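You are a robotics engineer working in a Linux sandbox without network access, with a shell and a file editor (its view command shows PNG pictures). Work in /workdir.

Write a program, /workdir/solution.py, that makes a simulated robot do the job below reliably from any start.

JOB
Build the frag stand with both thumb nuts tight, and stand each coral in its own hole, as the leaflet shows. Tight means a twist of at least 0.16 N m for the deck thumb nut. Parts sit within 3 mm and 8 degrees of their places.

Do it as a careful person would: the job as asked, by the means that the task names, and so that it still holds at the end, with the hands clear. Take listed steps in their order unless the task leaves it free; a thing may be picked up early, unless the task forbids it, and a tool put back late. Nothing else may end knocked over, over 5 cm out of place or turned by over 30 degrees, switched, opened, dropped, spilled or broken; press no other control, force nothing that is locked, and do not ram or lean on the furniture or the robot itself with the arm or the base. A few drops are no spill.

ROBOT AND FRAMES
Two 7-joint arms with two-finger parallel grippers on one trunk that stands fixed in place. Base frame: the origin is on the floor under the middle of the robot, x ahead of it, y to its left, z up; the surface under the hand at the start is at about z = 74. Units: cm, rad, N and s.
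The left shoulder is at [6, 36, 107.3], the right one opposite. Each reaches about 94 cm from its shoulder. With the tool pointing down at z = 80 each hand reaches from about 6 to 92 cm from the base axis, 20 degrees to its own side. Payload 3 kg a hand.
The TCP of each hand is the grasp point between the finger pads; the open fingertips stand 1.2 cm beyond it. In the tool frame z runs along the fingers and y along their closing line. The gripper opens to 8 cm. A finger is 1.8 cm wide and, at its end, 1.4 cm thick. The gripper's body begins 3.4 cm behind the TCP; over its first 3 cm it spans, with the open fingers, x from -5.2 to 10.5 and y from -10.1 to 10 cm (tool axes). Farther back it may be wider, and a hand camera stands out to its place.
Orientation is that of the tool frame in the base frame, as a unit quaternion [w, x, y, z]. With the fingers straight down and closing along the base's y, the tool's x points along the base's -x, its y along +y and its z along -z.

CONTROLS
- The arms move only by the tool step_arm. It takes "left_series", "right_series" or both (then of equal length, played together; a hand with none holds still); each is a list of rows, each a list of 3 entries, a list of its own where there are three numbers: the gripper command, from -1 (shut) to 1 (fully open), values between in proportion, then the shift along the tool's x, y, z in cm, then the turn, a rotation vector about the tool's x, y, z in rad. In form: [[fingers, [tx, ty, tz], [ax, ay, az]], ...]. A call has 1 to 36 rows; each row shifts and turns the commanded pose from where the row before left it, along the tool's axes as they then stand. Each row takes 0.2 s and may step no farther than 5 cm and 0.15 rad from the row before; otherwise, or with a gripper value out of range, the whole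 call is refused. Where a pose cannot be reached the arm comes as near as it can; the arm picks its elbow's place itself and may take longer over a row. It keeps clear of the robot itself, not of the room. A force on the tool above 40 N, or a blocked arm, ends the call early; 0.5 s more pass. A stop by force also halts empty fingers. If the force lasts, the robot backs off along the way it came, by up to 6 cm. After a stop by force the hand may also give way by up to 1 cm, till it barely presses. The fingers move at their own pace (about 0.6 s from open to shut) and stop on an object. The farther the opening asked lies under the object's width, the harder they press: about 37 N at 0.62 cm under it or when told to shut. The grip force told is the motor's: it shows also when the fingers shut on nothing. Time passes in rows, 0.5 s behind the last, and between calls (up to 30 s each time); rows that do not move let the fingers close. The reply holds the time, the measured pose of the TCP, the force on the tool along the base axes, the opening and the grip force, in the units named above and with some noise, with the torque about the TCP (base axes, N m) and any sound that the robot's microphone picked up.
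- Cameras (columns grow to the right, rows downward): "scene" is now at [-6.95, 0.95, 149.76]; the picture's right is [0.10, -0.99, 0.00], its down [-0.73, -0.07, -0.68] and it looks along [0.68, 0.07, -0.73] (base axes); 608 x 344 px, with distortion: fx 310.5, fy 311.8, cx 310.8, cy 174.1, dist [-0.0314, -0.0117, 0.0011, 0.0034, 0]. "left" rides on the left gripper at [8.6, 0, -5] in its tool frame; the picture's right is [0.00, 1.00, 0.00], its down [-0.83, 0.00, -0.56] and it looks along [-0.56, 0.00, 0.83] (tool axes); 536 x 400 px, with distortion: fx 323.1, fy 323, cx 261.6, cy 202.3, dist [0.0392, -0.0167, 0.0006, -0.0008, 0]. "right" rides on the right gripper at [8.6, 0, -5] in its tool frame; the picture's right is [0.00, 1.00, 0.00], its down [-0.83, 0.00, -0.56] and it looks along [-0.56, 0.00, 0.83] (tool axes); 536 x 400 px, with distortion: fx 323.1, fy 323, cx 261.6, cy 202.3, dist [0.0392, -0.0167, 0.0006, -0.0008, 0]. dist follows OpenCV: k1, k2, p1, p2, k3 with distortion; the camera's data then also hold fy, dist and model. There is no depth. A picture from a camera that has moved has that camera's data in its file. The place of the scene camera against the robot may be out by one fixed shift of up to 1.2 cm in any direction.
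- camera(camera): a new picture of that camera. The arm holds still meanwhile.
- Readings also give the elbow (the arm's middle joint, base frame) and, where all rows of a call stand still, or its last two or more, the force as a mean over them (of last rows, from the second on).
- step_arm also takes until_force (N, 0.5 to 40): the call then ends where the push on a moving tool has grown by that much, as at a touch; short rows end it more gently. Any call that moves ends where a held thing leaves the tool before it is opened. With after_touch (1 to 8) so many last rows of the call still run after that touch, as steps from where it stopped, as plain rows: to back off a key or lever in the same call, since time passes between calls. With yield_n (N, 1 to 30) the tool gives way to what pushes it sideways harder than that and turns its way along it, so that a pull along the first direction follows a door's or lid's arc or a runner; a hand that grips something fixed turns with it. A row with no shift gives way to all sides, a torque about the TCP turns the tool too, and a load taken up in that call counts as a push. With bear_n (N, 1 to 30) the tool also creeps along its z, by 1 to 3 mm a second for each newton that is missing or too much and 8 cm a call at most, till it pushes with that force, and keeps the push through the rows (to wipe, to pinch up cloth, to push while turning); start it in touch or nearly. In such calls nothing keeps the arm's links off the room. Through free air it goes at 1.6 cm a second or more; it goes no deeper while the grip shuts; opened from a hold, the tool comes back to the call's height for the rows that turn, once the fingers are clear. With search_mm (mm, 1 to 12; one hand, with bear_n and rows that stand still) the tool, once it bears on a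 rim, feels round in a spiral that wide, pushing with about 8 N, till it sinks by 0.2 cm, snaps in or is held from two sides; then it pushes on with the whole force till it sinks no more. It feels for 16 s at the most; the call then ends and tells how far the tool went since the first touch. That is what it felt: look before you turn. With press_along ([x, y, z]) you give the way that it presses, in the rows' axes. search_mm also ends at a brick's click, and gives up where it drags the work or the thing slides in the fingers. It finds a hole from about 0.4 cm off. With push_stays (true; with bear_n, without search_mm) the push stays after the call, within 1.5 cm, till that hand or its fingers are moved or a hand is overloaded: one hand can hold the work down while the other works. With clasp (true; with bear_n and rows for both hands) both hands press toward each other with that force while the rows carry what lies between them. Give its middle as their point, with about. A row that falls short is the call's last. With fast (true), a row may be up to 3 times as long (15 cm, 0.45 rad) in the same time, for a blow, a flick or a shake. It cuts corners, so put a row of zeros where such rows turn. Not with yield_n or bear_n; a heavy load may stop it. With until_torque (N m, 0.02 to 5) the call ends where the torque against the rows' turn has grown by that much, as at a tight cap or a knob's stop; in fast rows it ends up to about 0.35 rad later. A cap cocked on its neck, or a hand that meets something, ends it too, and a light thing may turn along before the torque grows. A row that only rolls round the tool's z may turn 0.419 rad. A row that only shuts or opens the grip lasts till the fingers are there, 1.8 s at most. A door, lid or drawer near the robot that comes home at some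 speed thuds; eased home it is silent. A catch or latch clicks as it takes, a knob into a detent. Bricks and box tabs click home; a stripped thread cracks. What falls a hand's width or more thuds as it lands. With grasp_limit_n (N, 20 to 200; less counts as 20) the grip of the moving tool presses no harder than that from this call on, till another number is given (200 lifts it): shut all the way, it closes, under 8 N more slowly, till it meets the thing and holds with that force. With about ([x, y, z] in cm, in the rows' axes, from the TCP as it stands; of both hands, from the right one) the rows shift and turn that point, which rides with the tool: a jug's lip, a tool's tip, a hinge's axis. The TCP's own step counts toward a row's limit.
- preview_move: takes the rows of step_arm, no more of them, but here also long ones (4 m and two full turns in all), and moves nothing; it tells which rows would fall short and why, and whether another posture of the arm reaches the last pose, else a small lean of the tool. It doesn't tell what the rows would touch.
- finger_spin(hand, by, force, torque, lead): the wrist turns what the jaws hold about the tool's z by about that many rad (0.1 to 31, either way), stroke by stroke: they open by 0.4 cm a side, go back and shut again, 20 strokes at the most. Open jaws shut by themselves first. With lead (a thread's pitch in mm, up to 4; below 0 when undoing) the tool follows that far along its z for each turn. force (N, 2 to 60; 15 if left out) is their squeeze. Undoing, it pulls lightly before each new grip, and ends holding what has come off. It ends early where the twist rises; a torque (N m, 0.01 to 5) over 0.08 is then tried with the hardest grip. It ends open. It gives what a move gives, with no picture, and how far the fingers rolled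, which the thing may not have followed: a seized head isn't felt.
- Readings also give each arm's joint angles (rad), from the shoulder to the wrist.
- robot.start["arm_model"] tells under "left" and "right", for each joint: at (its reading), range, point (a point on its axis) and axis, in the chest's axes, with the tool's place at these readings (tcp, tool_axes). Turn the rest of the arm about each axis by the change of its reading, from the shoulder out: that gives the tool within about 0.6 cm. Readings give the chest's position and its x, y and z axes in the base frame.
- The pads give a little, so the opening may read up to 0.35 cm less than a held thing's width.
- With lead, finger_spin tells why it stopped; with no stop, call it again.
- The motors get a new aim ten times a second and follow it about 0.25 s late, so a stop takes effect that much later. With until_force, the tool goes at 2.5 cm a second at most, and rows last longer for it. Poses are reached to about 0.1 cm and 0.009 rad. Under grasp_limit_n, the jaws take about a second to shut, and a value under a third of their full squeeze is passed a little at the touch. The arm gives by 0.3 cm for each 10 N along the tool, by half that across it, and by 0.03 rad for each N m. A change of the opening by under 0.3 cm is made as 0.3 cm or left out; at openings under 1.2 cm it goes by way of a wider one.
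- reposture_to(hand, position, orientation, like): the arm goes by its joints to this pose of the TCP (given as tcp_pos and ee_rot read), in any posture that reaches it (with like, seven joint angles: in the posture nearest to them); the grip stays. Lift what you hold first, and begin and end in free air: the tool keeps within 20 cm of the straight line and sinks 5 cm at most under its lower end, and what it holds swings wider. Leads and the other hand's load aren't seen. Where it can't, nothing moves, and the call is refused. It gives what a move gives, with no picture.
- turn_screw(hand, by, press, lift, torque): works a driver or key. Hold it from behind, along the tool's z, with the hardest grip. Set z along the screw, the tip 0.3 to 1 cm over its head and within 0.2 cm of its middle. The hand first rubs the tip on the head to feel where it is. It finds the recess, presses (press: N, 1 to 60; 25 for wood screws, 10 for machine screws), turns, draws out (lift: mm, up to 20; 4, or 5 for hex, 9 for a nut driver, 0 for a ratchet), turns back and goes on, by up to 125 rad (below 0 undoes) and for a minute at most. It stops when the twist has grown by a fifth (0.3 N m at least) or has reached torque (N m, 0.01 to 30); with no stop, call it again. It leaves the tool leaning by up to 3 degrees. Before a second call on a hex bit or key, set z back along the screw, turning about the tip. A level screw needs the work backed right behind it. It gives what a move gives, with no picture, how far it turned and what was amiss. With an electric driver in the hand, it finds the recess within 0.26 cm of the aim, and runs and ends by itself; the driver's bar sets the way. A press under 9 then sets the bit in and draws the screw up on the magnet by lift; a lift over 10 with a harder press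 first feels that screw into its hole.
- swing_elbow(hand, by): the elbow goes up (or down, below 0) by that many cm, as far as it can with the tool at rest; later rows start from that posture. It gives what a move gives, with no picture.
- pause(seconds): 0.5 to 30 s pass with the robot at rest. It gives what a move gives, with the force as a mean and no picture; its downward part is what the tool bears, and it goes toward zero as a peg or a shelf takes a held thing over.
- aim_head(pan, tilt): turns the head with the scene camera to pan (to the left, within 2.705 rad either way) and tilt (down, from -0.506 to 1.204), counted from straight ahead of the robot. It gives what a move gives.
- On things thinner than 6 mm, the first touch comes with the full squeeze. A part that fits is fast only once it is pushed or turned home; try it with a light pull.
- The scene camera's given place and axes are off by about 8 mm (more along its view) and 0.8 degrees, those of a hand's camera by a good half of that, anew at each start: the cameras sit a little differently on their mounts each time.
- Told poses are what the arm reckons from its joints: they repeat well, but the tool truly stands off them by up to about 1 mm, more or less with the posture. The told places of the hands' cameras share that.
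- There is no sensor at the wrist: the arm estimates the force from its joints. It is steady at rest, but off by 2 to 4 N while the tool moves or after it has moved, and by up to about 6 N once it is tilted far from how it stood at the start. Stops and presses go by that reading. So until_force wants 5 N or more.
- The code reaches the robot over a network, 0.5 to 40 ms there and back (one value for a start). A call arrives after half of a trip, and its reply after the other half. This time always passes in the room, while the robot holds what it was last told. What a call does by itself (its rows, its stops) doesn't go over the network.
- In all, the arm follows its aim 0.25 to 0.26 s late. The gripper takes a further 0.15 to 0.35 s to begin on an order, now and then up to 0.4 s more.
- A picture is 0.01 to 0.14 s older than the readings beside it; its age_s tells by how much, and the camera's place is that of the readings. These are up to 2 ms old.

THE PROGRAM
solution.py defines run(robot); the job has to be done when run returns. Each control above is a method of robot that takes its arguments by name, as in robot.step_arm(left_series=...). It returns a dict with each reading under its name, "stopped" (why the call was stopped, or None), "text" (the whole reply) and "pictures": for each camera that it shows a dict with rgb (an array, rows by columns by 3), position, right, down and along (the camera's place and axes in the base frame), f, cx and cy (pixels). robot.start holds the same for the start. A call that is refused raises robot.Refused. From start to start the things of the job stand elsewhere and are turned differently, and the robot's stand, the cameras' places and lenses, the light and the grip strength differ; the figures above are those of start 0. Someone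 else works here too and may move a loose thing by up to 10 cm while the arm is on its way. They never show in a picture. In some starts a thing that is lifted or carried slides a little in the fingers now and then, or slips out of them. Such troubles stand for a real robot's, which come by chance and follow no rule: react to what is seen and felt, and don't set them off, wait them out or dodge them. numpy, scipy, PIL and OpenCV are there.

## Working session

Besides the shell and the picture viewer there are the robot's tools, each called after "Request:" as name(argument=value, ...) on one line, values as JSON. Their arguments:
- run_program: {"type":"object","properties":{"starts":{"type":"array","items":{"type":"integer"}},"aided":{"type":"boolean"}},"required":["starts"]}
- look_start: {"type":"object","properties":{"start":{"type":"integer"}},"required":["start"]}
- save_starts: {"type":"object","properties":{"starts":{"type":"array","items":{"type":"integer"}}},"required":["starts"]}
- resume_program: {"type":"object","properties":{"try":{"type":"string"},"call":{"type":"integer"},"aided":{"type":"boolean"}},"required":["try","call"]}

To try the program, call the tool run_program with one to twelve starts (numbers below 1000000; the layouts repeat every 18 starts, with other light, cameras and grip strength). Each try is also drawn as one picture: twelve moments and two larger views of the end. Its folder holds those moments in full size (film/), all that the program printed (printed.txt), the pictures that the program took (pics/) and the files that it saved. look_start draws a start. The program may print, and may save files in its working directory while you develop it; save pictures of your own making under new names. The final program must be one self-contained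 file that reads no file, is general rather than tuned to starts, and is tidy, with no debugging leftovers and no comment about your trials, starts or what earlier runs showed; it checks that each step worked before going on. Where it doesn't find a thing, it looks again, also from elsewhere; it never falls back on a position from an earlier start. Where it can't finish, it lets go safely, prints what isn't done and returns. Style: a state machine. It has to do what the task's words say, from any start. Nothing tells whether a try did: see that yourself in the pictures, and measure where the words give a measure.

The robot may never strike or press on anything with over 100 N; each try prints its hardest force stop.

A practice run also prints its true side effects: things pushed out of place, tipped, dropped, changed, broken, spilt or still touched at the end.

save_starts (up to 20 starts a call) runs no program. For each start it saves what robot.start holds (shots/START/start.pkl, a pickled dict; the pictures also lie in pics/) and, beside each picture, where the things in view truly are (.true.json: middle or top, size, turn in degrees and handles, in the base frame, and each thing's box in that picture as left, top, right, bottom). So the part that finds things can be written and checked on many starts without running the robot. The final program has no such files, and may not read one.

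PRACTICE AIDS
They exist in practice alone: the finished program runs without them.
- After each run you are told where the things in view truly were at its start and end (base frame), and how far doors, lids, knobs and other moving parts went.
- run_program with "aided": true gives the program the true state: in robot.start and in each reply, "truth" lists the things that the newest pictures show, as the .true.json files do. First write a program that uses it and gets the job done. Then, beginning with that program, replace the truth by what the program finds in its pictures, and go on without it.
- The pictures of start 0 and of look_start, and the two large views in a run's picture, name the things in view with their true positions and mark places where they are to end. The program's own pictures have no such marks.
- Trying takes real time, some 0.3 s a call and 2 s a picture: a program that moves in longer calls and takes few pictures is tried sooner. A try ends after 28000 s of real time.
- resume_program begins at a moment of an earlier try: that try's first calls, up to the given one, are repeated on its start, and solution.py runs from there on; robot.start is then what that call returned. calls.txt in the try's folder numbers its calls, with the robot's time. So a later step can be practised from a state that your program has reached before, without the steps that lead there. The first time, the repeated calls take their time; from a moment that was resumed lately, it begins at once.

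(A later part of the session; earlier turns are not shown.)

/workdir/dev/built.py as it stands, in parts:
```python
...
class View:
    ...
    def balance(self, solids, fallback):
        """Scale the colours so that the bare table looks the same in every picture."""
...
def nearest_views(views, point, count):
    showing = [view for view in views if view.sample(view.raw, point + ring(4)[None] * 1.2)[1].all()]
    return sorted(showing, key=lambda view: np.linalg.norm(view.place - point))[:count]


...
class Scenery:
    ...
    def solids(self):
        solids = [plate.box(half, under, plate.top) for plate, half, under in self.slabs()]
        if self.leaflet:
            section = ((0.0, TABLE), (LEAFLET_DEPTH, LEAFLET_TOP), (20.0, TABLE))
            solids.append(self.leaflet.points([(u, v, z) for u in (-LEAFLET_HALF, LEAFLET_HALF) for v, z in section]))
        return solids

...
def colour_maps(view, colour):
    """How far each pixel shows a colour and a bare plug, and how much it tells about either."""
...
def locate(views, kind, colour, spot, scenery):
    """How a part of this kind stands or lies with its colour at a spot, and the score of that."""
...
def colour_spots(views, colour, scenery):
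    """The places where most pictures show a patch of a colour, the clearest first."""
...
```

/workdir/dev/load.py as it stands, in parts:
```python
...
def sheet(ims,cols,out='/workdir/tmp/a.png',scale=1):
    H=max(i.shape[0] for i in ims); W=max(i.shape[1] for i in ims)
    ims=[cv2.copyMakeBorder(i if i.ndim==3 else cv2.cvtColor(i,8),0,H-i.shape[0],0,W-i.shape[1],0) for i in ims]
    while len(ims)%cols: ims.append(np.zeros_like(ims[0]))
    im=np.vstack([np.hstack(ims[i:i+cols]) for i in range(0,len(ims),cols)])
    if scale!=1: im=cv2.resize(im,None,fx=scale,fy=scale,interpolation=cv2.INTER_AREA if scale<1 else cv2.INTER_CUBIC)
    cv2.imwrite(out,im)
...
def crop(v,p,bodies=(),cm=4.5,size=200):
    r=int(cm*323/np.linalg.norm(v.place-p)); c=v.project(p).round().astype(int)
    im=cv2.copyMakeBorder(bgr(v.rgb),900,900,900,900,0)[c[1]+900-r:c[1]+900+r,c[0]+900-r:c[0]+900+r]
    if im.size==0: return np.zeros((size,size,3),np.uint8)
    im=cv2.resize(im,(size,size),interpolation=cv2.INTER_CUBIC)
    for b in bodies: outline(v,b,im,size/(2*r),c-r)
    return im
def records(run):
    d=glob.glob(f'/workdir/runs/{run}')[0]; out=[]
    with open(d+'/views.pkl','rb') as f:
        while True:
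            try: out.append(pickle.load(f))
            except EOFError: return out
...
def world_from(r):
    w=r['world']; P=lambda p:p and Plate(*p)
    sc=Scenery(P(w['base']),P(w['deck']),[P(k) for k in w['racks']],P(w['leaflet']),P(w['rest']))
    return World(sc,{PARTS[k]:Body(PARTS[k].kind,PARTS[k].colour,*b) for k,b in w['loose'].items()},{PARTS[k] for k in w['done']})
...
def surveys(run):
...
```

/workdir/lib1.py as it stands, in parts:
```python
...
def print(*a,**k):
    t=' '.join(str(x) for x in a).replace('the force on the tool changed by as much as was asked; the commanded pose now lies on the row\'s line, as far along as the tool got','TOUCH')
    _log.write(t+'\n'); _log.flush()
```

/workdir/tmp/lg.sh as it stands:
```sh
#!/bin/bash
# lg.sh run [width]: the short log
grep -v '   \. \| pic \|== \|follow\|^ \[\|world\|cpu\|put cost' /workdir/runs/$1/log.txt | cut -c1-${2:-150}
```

View /workdir/tmp/a.png

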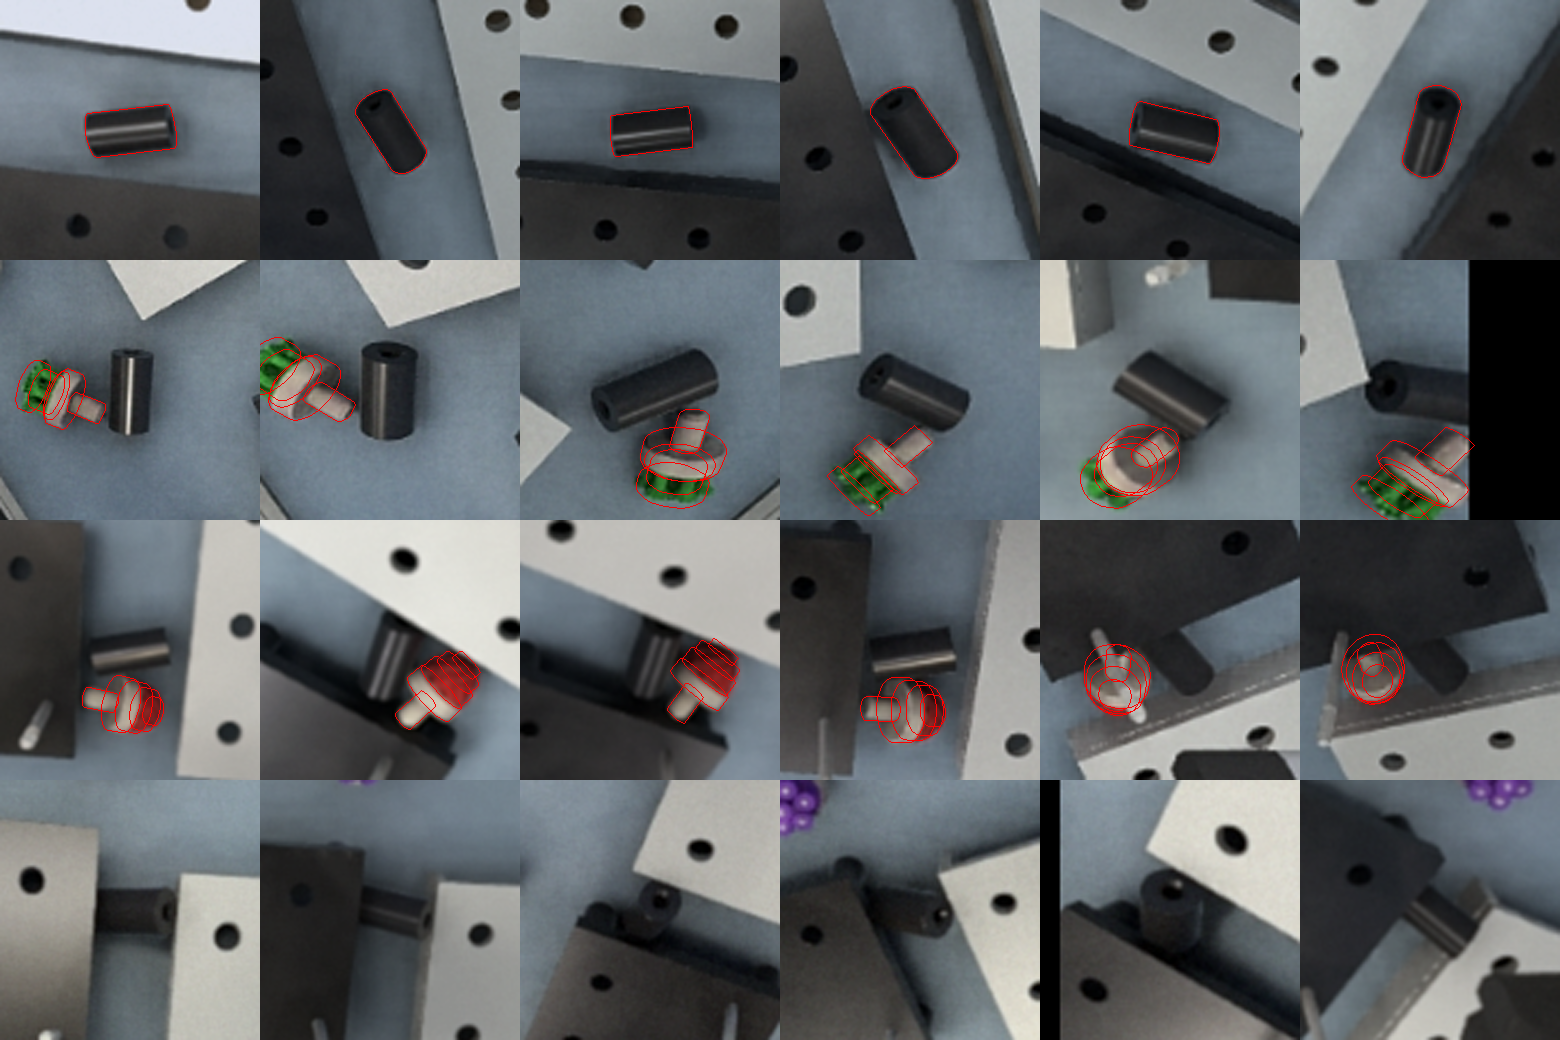

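```bash
cd /workdir && for r in 91 94 95; do echo "#### $r"; tmp/lg.sh 032_start$r 170 | grep -v 'nut (\|bears'; done
```

```text
#### 91
  39.6 c40    plan black spacer right lean 0 cost 0.1 open 3.75 at [70.86  3.33 74.  ] tilt 0 home
  68.1 c44    sight ok score 0.94 err [-0.06  0.    0.  ] tilt 0/0 yaw 119.0
  70.7 c47    sight ok score 0.95 err [-0.08  0.03  0.  ] tilt 0/0 yaw 119.0
  77.2 c54 ## CHAOS drop black spacer carry 1 4
  80.0 c56 !! TROUBLE carry the right arm did not get there: chaos: the held thing left the tool score 0.95 share None hshare None
 109.5 c86    plan black spacer right lean -90 cost 1.0 open 3.75 at [64.88 -3.39 75.06] tilt 89 MEET
 141.6 c98    sight ok score 0.9 err [-0.12 -0.03 -0.09] tilt 90/90 yaw 92.0
 144.4 c101    sight ok score 0.69 err [-0.07 -0.02 -0.32] tilt 98/90 yaw 92.0
 160.4 c113    load share 0.34 moved [ 0.02  0.   -0.11] [ 0.01 -0.  ] toolerr [-0.06 -0.01 -0.01] tilt 39/141
 181.7 c126    load share 0.79 moved [ 0.01 -0.01  0.11] [-0. -0.] toolerr [-0.07 -0.01  0.01] tilt 0/180
 183.4 c128    load share 0.78 moved [-0.04  0.    0.01] [0. 0.] toolerr [-0.1  -0.03  0.06] tilt 0/180
 186.3 c130    height -0.04 -> let_go
 190.0 c133    placed score 0.69 err [ 0.1  0.  -2.2] tilt 0/180 yaw -30.0
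 190.0 c133    plan black spacer left lean 0 cost 0.0 open 3.75 at [68. 24. 74.] tilt 0 home
 191.4 c137    sight ok score 0.93 no truth
 193.9 c140    sight ok score 0.96 no truth
 199.9 c146 ## CHAOS drop black spacer carry 1 6
 202.7 c148 !! TROUBLE carry the left arm did not get there: chaos: the held thing left the tool score 0.96 share None hshare 0.78
 230.8 c178    plan black spacer left lean -90 cost 2.5 open 2.51 at [66.87 17.97 75.01] tilt 91 MEET
 263.7 c190    sight ok score 0.95 err [ 0.01 -0.11 -0.01] tilt 89/90 yaw -146.0
 266.5 c193    sight ok score 0.95 err [ 0.01 -0.12 -0.01] tilt 89/90 yaw -146.0
 281.2 c205    load share 0.46 moved [ 0.    0.01 -0.09] [-0.  0.] toolerr [-0.07 -0.02 -0.08] tilt 45/134
 305.1 c217    load share 0.71 moved [-0.07  0.02  0.02] [ 0.01 -0.  ] toolerr [ 0.1   0.02 -0.05] tilt 1/179
 306.9 c219    load share 0.68 moved [-0.02 -0.02  0.01] [0. 0.] toolerr [0.1  0.02 0.01] tilt 0/180
 309.8 c221    height 0.03 -> let_go
 313.6 c224    placed score 0.95 err [-0.1  0.1 -2.2] tilt 0/180 yaw 157.0
 313.6 c224    plan black spacer right lean 10 cost 0.4 open 3.75 at [65.  0. 74.] tilt 0 home
 315.5 c228    sight ok score 0.95 err [-0.09  0.03  0.  ] tilt 0/180 yaw 158.0
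 318.0 c231    sight ok score 0.94 err [-0.06  0.01  0.  ] tilt 0/180 yaw 158.0
 325.9 c239    load share 0.62 moved [ 0.03 -0.    0.07] [-0.01  0.01] toolerr [0.   0.01 0.02] tilt 0/180
 327.8 c241    load share 0.65 moved [0.03 0.03 0.01] [-0.  0.] toolerr [0.02 0.03 0.08] tilt 1/180
 335.9 c243    height -0.02 -> let_go
 339.7 c247    placed score 0.94 err [-0.17 -0.04  0.  ] tilt 0/180 yaw 178.0
 339.7 c247    plan black spacer right lean 10 cost 1.7 open 3.75 at [ 48.08 -38.31  74.  ] tilt 0 home
 343.2 c251    sight ok score 0.86 err [-0.01  0.05  0.  ] tilt 0/0 yaw -4.0
 345.9 c254    sight ok score 0.84 err [-0.02  0.03  0.  ] tilt 0/0 yaw -4.0
 354.9 c263    load share 0.53 moved [-0.   -0.    0.01] [-0. -0.] toolerr [-0.04  0.07  0.05] tilt 0/0
 356.9 c265    load share 0.53 moved [ 0.   -0.01  0.01] [ 0. -0.] toolerr [0.   0.09 0.03] tilt 0/0
 365.1 c267    height -0.01 -> let_go
 368.4 c271    placed score 0.84 err [-0.1   0.01  0.  ] tilt 0/0 yaw 16.0
 368.4 c271    plan white deck right lean 0 cost 0.1 open 6.6 at [ 41.1  -12.05  75.8 ] tilt 0 home
 371.9 c275    sight ok score 0.84 
 374.6 c278    sight ok score 0.84 
 381.7 c284 ## CHAOS drop white deck carry 3 5
 384.8 c286 !! TROUBLE carry the right arm did not get there: chaos: the held thing left the tool score 0.84 share 0.81 hshare 0.53
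 411.6 c315    plan white deck left lean 0 cost 2.9 open 6.6 at [54.7  -9.56 77.  ] tilt 0 home
 434.2 c321    sight ok score 0.87 
 436.9 c324    sight ok score 0.87 
 444.2 c332    load share 0.62 moved [ 0.04  0.01 -0.02] [ 0. -0.] toolerr [-0.03  0.01  0.01] tilt 0/0
 446.0 c334    load share 0.64 moved [ 0.    0.01 -0.02] [0. 0.] toolerr [ 0.01  0.07 -0.01] tilt 0/0
 450.6 c336    height 0.04 -> let_go
 454.4 c340    placed score 0.87 
 454.4 c340    plan blue nut left lean 0 cost 0.4 open 4.0 at [62.37  9.75 74.  ] tilt 0 home
 457.0 c344    sight ok score 0.96 err [0.02 0.06 0.05] tilt 0/0 yaw 1.0
 459.6 c347    sight ok score 0.97 err [-0.01  0.07  0.05] tilt 0/0 yaw 1.0
 466.1 c354 ## CHAOS drop blue nut carry 2 7
 469.1 c356 !! TROUBLE carry the left arm did not get there: chaos: the held thing left the tool score 0.97 share 0.76 hshare 0.64
 540.5 c411 !! TROUBLE choose Non-positive determinant (left-handed or null coordinate frame) in rotation matrix 0: [[ 0.    0.    0.  ]
 540.5 c411 Traceback (most recent call last):
  File "solution.py", line 2338, in g
    try: r = f(s, *a, **k)
             ~^^^^^^^^^^^^
  File "solution.py", line 1972, in choose
                  ~~~~~~~~~~~~~~~~~~~~~~^^^^^^^^^^^^^^^^^^^^^^^^^^^^^^^^^^^^^^^
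  File "solution.py", line 1728, in next_errand
    other = effort > 2.0 and self.aside(arms, part, shunned[part])
                             ~~~~~~~~~~^^^^^^^^^^^^^^^^^^^^^^^^^^^
  File "solution.py", line 1709, in aside
    errand = self.by_both_hands(arms, part, shunned)
  File "solution.py", line 1638, in by_both_hands
    for errand in self.offers(arms, part, offering_grips(part.kind), shunned)[:8]:
                  ~~~~~~~~~~~^^^^^^^^^^^^^^^^^^^^^^^^^^^^^^^^^^^^^^^^^^^^^^^^
  File "solution.py", line 1633, in offers
    for pick in sorted(self.picks(arm, part, grip, end), key=lambda pick: pick.cost)[:1]]
                       ~~~~~~~~~~^^^^^^^^^^^^^^^^^^^^^^
  File "solution.py", line 1600, in picks
    return stances(arm, grip, body, room, (SLACK, 0.9, 0.36), closings, self.way_out(body))
  File "solution.py", line 1420, in stances
    reached = room.reaches(arm, poses + [pose.raised(HOVER) for pose in poses]).reshape(2, -1).all(axis=0)
              ~~~~~~~~~~~~^^^^^^^^^^^^^^^^^^^^^^^^^^^^^^^^^^^^^^^^^^^^^^^^^^^^^
  File "solution.py", line 1280, in reaches
    reached, wrists, elbows = arm.chain.solve(poses)
                              ~~~~~~~~~~~~~~~^^^^^^^
  File "solution.py", line 1034, in solve
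    error = np.c_[(places - tcp) / 30, turn_vector(goals @ tool.transpose(0, 2, 1))]
                                       ~~~~~~~~~~~^^^^^^^^^^^^^^^^^^^^^^^^^^^^^^^^^
  File "solution.py", line 53, in turn_vector
    return Rotation.from_matrix(matrix).as_rotvec()
           ~~~~~~~~~~~~~~~~~~~~^^^^^^^^
  File "scipy/spatial/transform/_rotation.pyx", line 1143, in scipy.spatial.transform._rotation.Rotation.from_matrix
ValueError: Non-positive determinant (left-handed or null coordinate frame) in rotation matrix 0: [[ 0.    0.    0.  ]

#### 94
  43.4 c40    plan blue nut right lean 10 cost 0.6 open 4.0 at [ 84.82 -20.68  74.  ] tilt 0 ('TABLE', array([ 59., -18.,  74.]))
  69.3 c44    sight ok score 0.95 err [ 22.5  -59.54   0.05] tilt 0/0 yaw -60.0
  71.9 c47    sight ok score 0.97 err [ 22.49 -59.54   0.05] tilt 0/0 yaw -60.0
  81.3 c56    load share 0.67 moved [-0.03  0.    0.03] [-0.01 -0.  ] toolerr [34.2  45.82  0.82] tilt 0/0
  83.0 c58    load share 0.66 moved [0.02 0.01 0.03] [-0.  0.] toolerr [33.9  45.73  3.2 ] tilt 0/0
  85.9 c60    height -0.03 -> let_go
  89.7 c63    placed score 0.97 err [ -3.4  -56.9    0.05] tilt 0/0 yaw -60.0
  89.7 c63    plan black spacer left lean 0 cost 0.2 open 3.75 at [48.28 33.3  74.  ] tilt 0 home
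 101.1 c69    sight ok score 0.84 err [0.02 0.01 0.  ] tilt 0/0 yaw -106.0
 104.4 c72    sight ok score 0.85 err [-0.03  0.01  0.  ] tilt 0/0 yaw -106.0
 110.8 c79 ## CHAOS drop black spacer carry 6 8
 114.1 c81 !! TROUBLE carry the left arm did not get there: chaos: the held thing left the tool score 0.85 share None hshare 0.66
 143.3 c111    plan black spacer left lean -130 cost 2.6 open 3.75 at [67.83 17.84 77.51] tilt 139 ('TABLE', array([65.  , 36.  , 77.73]))
 173.6 c123    sight ok score 0.8 err [ 0.01  0.05 -0.03] tilt 139/41 yaw -168.0
 176.3 c126    sight ok score 0.79 err [0.01 0.04 0.01] tilt 140/41 yaw -168.0
 184.7 c134    load share 0.53 moved [-0.05 -0.01  0.06] [-0.06  0.01] toolerr [-0.11  0.02 -0.12] tilt 134/42
 186.5 c136    load share 0.47 moved [-0.01  0.01 -0.02] [-0.  0.] toolerr [-0.08  0.12 -0.08] tilt 139/37
 189.3 c138    height 0.09 -> let_go
 192.8 c141    placed score 0.79 err [ 0.08 -0.08 -2.18] tilt 139/37 yaw -144.0
 192.8 c141    plan black spacer left lean -110 cost 0.4 open 3.75 at [65.   36.   77.73] tilt 139 MEET
 197.2 c150    sight SHIFTED score 0.95 err [0.06 0.14 0.14] tilt 89/90 yaw -174.0
 197.2 c150    plan black spacer left lean -90 cost 1.0 open 3.75 at [65.   34.16 75.11] tilt 89 MEET
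 206.5 c160    sight ok score 0.96 err [ 0.12  0.05 -0.05] tilt 90/90 yaw -174.0
 209.3 c163    sight ok score 0.95 err [ 0.09  0.05 -0.04] tilt 90/90 yaw -174.0
 226.7 c175    load share 0.43 moved [0.17 0.03 0.08] [ 0. -0.] toolerr [-0.2   0.07  0.21] tilt 45/45
 248.9 c187    load share 0.7 moved [ 0.12 -0.01  0.32] [-0.01  0.  ] toolerr [-0.11  0.    0.09] tilt 0/0
 250.5 c189    load share 0.7 moved [ 0.02 -0.01 -0.04] [-0. -0.] toolerr [-0.13 -0.04  0.03] tilt 0/1
 253.5 c191    height 0.01 -> let_go
 257.3 c194    placed score 0.95 err [ 0.1 -0.1 -2.2] tilt 0/1 yaw 96.0
 257.3 c194    plan black spacer left lean 10 cost 0.6 open 3.75 at [53. 15. 74.] tilt 0 home
 264.0 c200    sight ok score 0.84 err [ 0.15 -0.04  0.  ] tilt 0/0 yaw 96.0
 266.6 c203    sight ok score 0.86 err [0.06 0.   0.  ] tilt 0/0 yaw 96.0
 272.7 c209 ## CHAOS drop black spacer carry 4 5
 275.9 c211 !! TROUBLE carry the left arm did not get there: chaos: the held thing left the tool score 0.86 share None hshare 0.7
 303.5 c241    plan black spacer right lean 0 cost 0.1 open 3.75 at [ 56.77 -33.43  74.  ] tilt 0 home
 323.9 c247    sight ok score 0.85 err [-0.   -0.08  0.  ] tilt 0/0 yaw 77.0
 326.5 c250    sight ok score 0.91 err [-0.01 -0.04  0.  ] tilt 0/0 yaw 77.0
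 334.8 c258    load share 0.68 moved [-0.05 -0.01 -0.  ] [ 0.01 -0.  ] toolerr [-0.05 -0.02  0.03] tilt 0/0
 337.3 c260    load share 0.61 moved [-0.01 -0.03  0.  ] [0. 0.] toolerr [-0.09  0.01 -0.02] tilt 0/0
 345.5 c262    height 0.01 -> let_go
 349.0 c266    placed score 0.91 err [ 0.02 -0.13  0.  ] tilt 0/0 yaw 86.0
 349.0 c266    plan white deck right lean 0 cost 0.2 open 6.6 at [51.15 -5.44 75.8 ] tilt 0 home
 353.5 c270    sight ok score 0.91 
 356.2 c273    sight ok score 0.91 
 363.2 c280 ## CHAOS drop white deck carry 3 5
 366.6 c282 !! TROUBLE carry the right arm did not get there: chaos: the held thing left the tool score 0.91 share 0.78 hshare 0.61
 393.5 c311    plan white deck left lean 0 cost 2.8 open 6.6 at [67.32 -3.19 77.  ] tilt 0 home
 419.3 c317    sight ok score 0.9 
 422.8 c320    sight ok score 0.9 
 430.0 c328    load share 0.57 moved [ 0.04 -0.   -0.06] [-0. -0.] toolerr [ 0.04  0.07 -0.01] tilt 0/180
 431.8 c330    load share 0.58 moved [ 0.02 -0.   -0.02] [-0.  0.] toolerr [ 0.09  0.08 -0.05] tilt 0/180
 436.5 c332    height 0.07 -> let_go
 440.1 c336    placed score 0.9 
 440.1 c336    plan blue nut left lean 0 cost 0.0 open 4.0 at [62.28 38.86 74.  ] tilt 0 home
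 443.1 c340    sight ok score 0.95 err [ 0.14 -0.14  0.05] tilt 0/0 yaw -60.0
 445.6 c343    sight ok score 0.94 err [ 0.13 -0.06  0.05] tilt 0/0 yaw -60.0
 450.5 c347 ## CHAOS drop blue nut lift 0 2
 452.5 c349 !! TROUBLE lift the left arm did not get there: chaos: the held thing left the tool score 0.94 share 0.7 hshare 0.58
 480.3 c378    plan blue nut left lean 0 cost 1.5 open 4.0 at [62.28 38.81 74.  ] tilt 0 home
 500.6 c384    sight ok score 0.95 err [0.14 0.03 0.05] tilt 0/0 yaw -60.0
 503.1 c387    sight ok score 0.96 err [0.11 0.06 0.05] tilt 0/0 yaw -60.0
 510.0 c394 ## CHAOS drop blue nut carry 2 7
 513.0 c396 !! TROUBLE carry the left arm did not get there: chaos: the held thing left the tool score 0.96 share 0.7 hshare 0.58
 541.4 c425    plan blue nut left lean 0 cost 3.0 open 4.0 at [66.88 24.16 76.4 ] tilt 0 home
 565.5 c431    sight ok score 0.94 err [-0.14  0.03  0.05] tilt 0/0 yaw -70.0
 568.0 c434    sight ok score 0.64 err [-0.01  0.02  0.05] tilt 0/0 yaw -70.0
 575.8 c442    load share 0.62 moved [-0.04  0.01  0.05] [-0.01 -0.  ] toolerr [-0.09 -0.    0.05] tilt 0/0
 577.8 c444    load share 0.62 moved [-0.03  0.02  0.03] [-0.01 -0.  ] toolerr [-0.05  0.07  0.04] tilt 1/0
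 581.1 c446    height -0.02 -> run_down
 675.8 c497    placed score 0.64 err [ 0.09 -0.09  0.6 ] tilt 0/0 yaw -85.0
 675.8 c497    plan blue nut right lean 0 cost 0.3 open 4.0 at [ 59.03 -17.96  74.  ] tilt 0 home
 684.6 c503    sight ok score 0.96 err [-11.89 -28.89  -7.75] tilt 0/0 yaw -85.0
 687.1 c506    sight ok score 0.97 err [-11.94 -28.87  -7.75] tilt 0/0 yaw -85.0
 695.1 c515    load share 0.61 moved [-0.07 -0.02  0.  ] [-0.01  0.  ] toolerr [ 24.68 -11.14  -5.76] tilt 1/0
 697.3 c517    load share 0.64 moved [-0.03  0.02  0.05] [-0.  0.] toolerr [ 24.62 -11.08  -2.97] tilt 1/0
 700.7 c519    height -0.01 -> run_down
 874.9 c578    placed score 0.97 err [  1.64 -27.14   0.6 ] tilt 0/0 yaw -86.0
#### 95
  42.5 c40    plan teal dome coral left lean 0 cost 0.2 open 4.45 at [70.19 10.5  74.  ] tilt 0 ('RACK', array([55.33, 30.14, 74.8 ]))
  71.8 c46    sight ok score 0.94 err [ 0.21 -0.23  0.  ] tilt 0/0 yaw -55.0
  74.5 c49    sight ok score 0.94 err [ 0.15 -0.1   0.  ] tilt 0/0 yaw -55.0
  83.4 c57    load share 0.49 moved [-0.09 -0.04  0.05] [0.01 0.  ] toolerr [-0.27 -0.    0.11] tilt 1/0
  86.2 c59    load share 0.57 moved [-0.06  0.02  0.03] [0. 0.] toolerr [-0.22  0.02  0.06] tilt 0/1
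  91.5 c62    height -0.12 -> let_go
  95.5 c65    placed score 0.94 err [ 0.14 -0.07 -3.9 ] tilt 0/1 yaw -45.0
  95.5 c65    plan black spacer left lean 0 cost 0.0 open 3.75 at [43.25 28.59 74.  ] tilt 0 home
  99.4 c69    sight ok score 0.92 err [0.01 0.11 0.  ] tilt 0/0 yaw 126.0
 102.0 c72    sight ok score 0.93 err [0.02 0.04 0.  ] tilt 0/0 yaw 126.0
 107.0 c76 ## CHAOS drop black spacer lift 1 2
 109.6 c78 !! TROUBLE lift the left arm did not get there: chaos: the held thing left the tool score 0.93 share 0.54 hshare 0.57
 139.5 c108    plan black spacer left lean -90 cost 2.7 open 2.51 at [42.29 29.04 74.82] tilt 86 MEET
 169.5 c117    sight ok score 0.9 err [ 0.07 -0.03  0.07] tilt 89/90 yaw 147.0
 172.2 c120    sight ok score 0.91 err [0.05 0.01 0.02] tilt 90/90 yaw 147.0
 190.3 c133    load share 0.4 moved [-0.01 -0.04 -0.01] [-0.  0.] toolerr [-0.07 -0.02 -0.02] tilt 45/45
 211.7 c145    load share 0.7 moved [-0.   -0.1   0.04] [-0. -0.] toolerr [-0.  -0.1  0. ] tilt 0/0
 213.5 c147    load share 0.71 moved [-0.01 -0.04 -0.01] [0. 0.] toolerr [ 0.04 -0.1  -0.02] tilt 0/0
 218.7 c152    height 0.06 -> let_go
 222.7 c155    placed score 0.91 err [-0.1  0.  -2.1] tilt 0/0 yaw -12.0
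 222.7 c155    plan black spacer right lean 0 cost 0.4 open 3.75 at [65. 15. 74.] tilt 0 home
 224.2 c159    sight ok score 0.92 err [-0.02  0.04  0.  ] tilt 0/0 yaw -12.0
 226.8 c162    sight ok score 0.87 err [0.02 0.01 0.  ] tilt 0/0 yaw -12.0
 232.7 c168 ## CHAOS drop black spacer carry 2 3
 235.6 c170 !! TROUBLE carry the right arm did not get there: chaos: the held thing left the tool score 0.87 share 0.54 hshare 0.71
 267.6 c200    plan black spacer left lean -90 cost 1.3 open 3.75 at [69.9  16.28 74.91] tilt 93 MEET
 296.1 c212    sight ok score 0.74 err [ 0.3  -0.19 -0.46] tilt 90/90 yaw -92.0
 299.5 c215    sight ok score 0.9 err [ 0.19 -0.1  -0.13] tilt 92/90 yaw -92.0
 314.6 c227    load share 0.31 moved [-0.03 -0.03 -0.09] [ 0. -0.] toolerr [-0.16 -0.04  0.09] tilt 45/45
 335.8 c239    load share 0.65 moved [ 0.04 -0.09  0.3 ] [ 0. -0.] toolerr [-0.09 -0.07  0.08] tilt 0/0
 337.5 c241    load share 0.71 moved [ 0.03 -0.01 -0.04] [0. 0.] toolerr [ 0.05 -0.04  0.02] tilt 0/0
 341.4 c244    height -0.00 -> let_go
 345.2 c247    placed score 0.9 err [ 0.1  0.  -2.2] tilt 0/0 yaw -88.0
 345.2 c247    plan black spacer left lean 10 cost 0.6 open 3.75 at [65. 15. 74.] tilt 0 home
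 352.5 c253    sight ok score 0.95 err [ 0.05 -0.08  0.  ] tilt 0/0 yaw -88.0
 355.1 c256    sight ok score 0.93 err [ 0.02 -0.03  0.  ] tilt 0/0 yaw -88.0
 363.8 c265    load share 0.58 moved [ 0.01 -0.04 -0.01] [0. 0.] toolerr [-0.04 -0.06  0.01] tilt 0/0
 365.8 c267    load share 0.6 moved [-0.01  0.01 -0.03] [ 0. -0.] toolerr [-0.04 -0.02 -0.04] tilt 1/0
 375.4 c270    height 0.02 -> let_go
 379.1 c274    placed score 0.93 err [ 0.01 -0.08 -0.  ] tilt 0/0 yaw -77.0
 379.1 c274    plan black spacer left lean 0 cost 0.1 open 3.75 at [69.05 -3.88 74.  ] tilt 0 home
 381.2 c278    sight ok score 0.89 err [ 0.09 -0.01  0.  ] tilt 0/0 yaw -179.0
 383.9 c281    sight ok score 0.89 err [ 0.09 -0.11  0.  ] tilt 0/0 yaw -179.0
 391.4 c289    load share 0.59 moved [-0.03 -0.03  0.03] [ 0. -0.] toolerr [-0.08  0.05 -0.02] tilt 1/1
 393.3 c291    load share 0.57 moved [-0.01  0.02  0.  ] [-0.  0.] toolerr [-0.1   0.02  0.06] tilt 0/0
 401.6 c293    height -0.03 -> let_go
 405.2 c297    placed score 0.89 err [0.08 0.06 0.  ] tilt 0/0 yaw -178.0
 405.2 c297    plan white deck left lean 0 cost 0.2 open 6.6 at [41.12 -5.16 75.8 ] tilt 0 home
 407.5 c301    sight ok score 0.89 
 410.3 c304    sight ok score 0.89 
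 416.7 c310 ## CHAOS drop white deck carry 1 5
 420.0 c312 !! TROUBLE carry the left arm did not get there: chaos: the held thing left the tool score 0.89 share 0.83 hshare 0.57
 448.5 c342    plan white deck right lean 0 cost 2.7 open 6.6 at [50.15 -0.15 77.  ] tilt 0 home
 476.0 c348    sight ok score 0.87 
 478.8 c351    sight ok score 0.87 
 486.2 c359    load share 0.68 moved [-0.11 -0.1  -0.07] [-0.  0.] toolerr [-0.11 -0.09 -0.06] tilt 0/0
 488.1 c361    load share 0.69 moved [ 0.03 -0.01  0.04] [-0. -0.] toolerr [-0.13 -0.05 -0.07] tilt 0/0
 492.8 c363    height 0.06 -> let_go
 496.7 c367    placed score 0.87 
 496.7 c367    plan blue nut left lean 0 cost 0.2 open 4.0 at [74.31 29.16 74.  ] tilt 0 home
 504.1 c373    sight ok score 0.95 err [-0.   -0.07  0.05] tilt 0/0 yaw -58.0
 507.5 c376    sight ok score 0.94 err [-0.   -0.05  0.05] tilt 0/0 yaw -58.0
 514.2 c383 ## CHAOS drop blue nut carry 0 6
 517.0 c385 !! TROUBLE carry the left arm did not get there: chaos: the held thing left the tool score 0.94 share 0.75 hshare 0.69
 545.6 c414    plan blue nut left lean 0 cost 1.5 open 4.0 at [69.51 25.46 74.  ] tilt 0 home
 569.5 c420    sight ok score 0.95 err [ 0.07 -0.03  0.05] tilt 0/0 yaw -59.0
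 572.8 c423    sight ok score 0.96 err [ 0.05 -0.    0.05] tilt 0/0 yaw -59.0
 577.8 c427 ## CHAOS drop blue nut lift 1 2
 580.4 c429 !! TROUBLE lift the left arm did not get there: chaos: the held thing left the tool score 0.96 share 0.75 hshare 0.69
 609.4 c458    plan blue nut left lean 0 cost 3.0 open 4.0 at [69.62 25.44 74.  ] tilt 0 home
 631.5 c464    sight ok score 0.95 err [-0.01 -0.07  0.05] tilt 0/0 yaw -58.0
 634.9 c467    sight ok score 0.96 err [-0.02 -0.05  0.05] tilt 0/0 yaw -58.0
 643.7 c477    load share 0.7 moved [-0.03 -0.04 -0.01] [-0. -0.] toolerr [-0.02 -0.01 -0.02] tilt 0/0
 645.8 c479    load share 0.7 moved [-0.   -0.01  0.02] [-0.01  0.  ] toolerr [-0.07 -0.01  0.01] tilt 1/0
 649.2 c481    height 0.01 -> run_down
 749.0 c531    placed score 0.96 err [0.05 0.03 0.6 ] tilt 0/0 yaw -77.0
 749.0 c531    plan blue nut right lean 0 cost 0.3 open 4.0 at [ 47.84 -41.37  74.  ] tilt 0 home
 759.7 c539    sight ok score 0.96 err [ -8.59 -57.89  -7.75] tilt 0/0 yaw -77.0
 762.3 c542    sight ok score 0.92 err [ -8.67 -57.92  -7.75] tilt 0/0 yaw -77.0
 771.4 c551    load share 0.68 moved [-0.03 -0.09  0.06] [-0.02  0.  ] toolerr [26.31 -5.62 -5.71] tilt 1/0
 773.5 c553    load share 0.69 moved [ 0.   -0.02 -0.  ] [-0.01 -0.  ] toolerr [26.23 -5.57 -3.  ] tilt 1/0
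 777.7 c556    height 0.02 -> run_down
 876.8 c606    placed score 0.92 err [  0.61 -27.01   0.6 ] tilt 0/0 yaw -77.0
```

```bash
cd /workdir && cat > tmp/t53.py <<'E'
import sys; sys.path.insert(0,'/workdir/dev')
from load import *
ims=[]
for run,p in [('032_start96',(77.7,-22.9,75)),('032_start97',(68.1,2.1,75)),('032_start101',(55.2,5.2,76))]:
    k,views,w,truth=surveys(run)[-1]; p=np.array(p)
    R=records(run); w=world_from(R[-1]); sc=w.scenery
    for v in views: v.balance(sc.solids(),v.gain)
    spots=colour_spots(views,'black',sc)
    print(run,len(spots),[(i,s) for i,s in enumerate(spots) if np.linalg.norm((s-p)[:2])<3])
    b,s=locate(views,'spacer','black',p+[.3,.3,0],sc); print('  locate',b.middle-p,b.tilt,s)
    vs=nearest_views(views,p,6)
    ims+=[crop(v,p,[b],5,220) for v in vs]
    for v in vs:
        m=colour_maps(v,'black'); raw,g=v.raw,v.gain
        v.raw=m[...,:3]; v.gain=np.ones(3,np.float32); ims.append(crop(v,p,[],5,220)); v.raw,v.gain=raw,g
sheet(ims,6)
E
python3 tmp/t53.py
```

```text
032_start96 99 [(0, array([ 78.8, -23.6,  75.2]))]
  locate [ 0.12 -0.03 -0.12] 1.5838147818866763 0.78453594
032_start97 100 [(1, array([67.2,  2.8, 75.2]))]
  locate [0.28 0.21 0.78] 1.1882519183123617 0.2563913615474102
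032_start101 78 [(20, array([55.6,  5.2, 75.2]))]
  locate [0.37 0.19 0.  ] 0.0 0.09381016214679642
```

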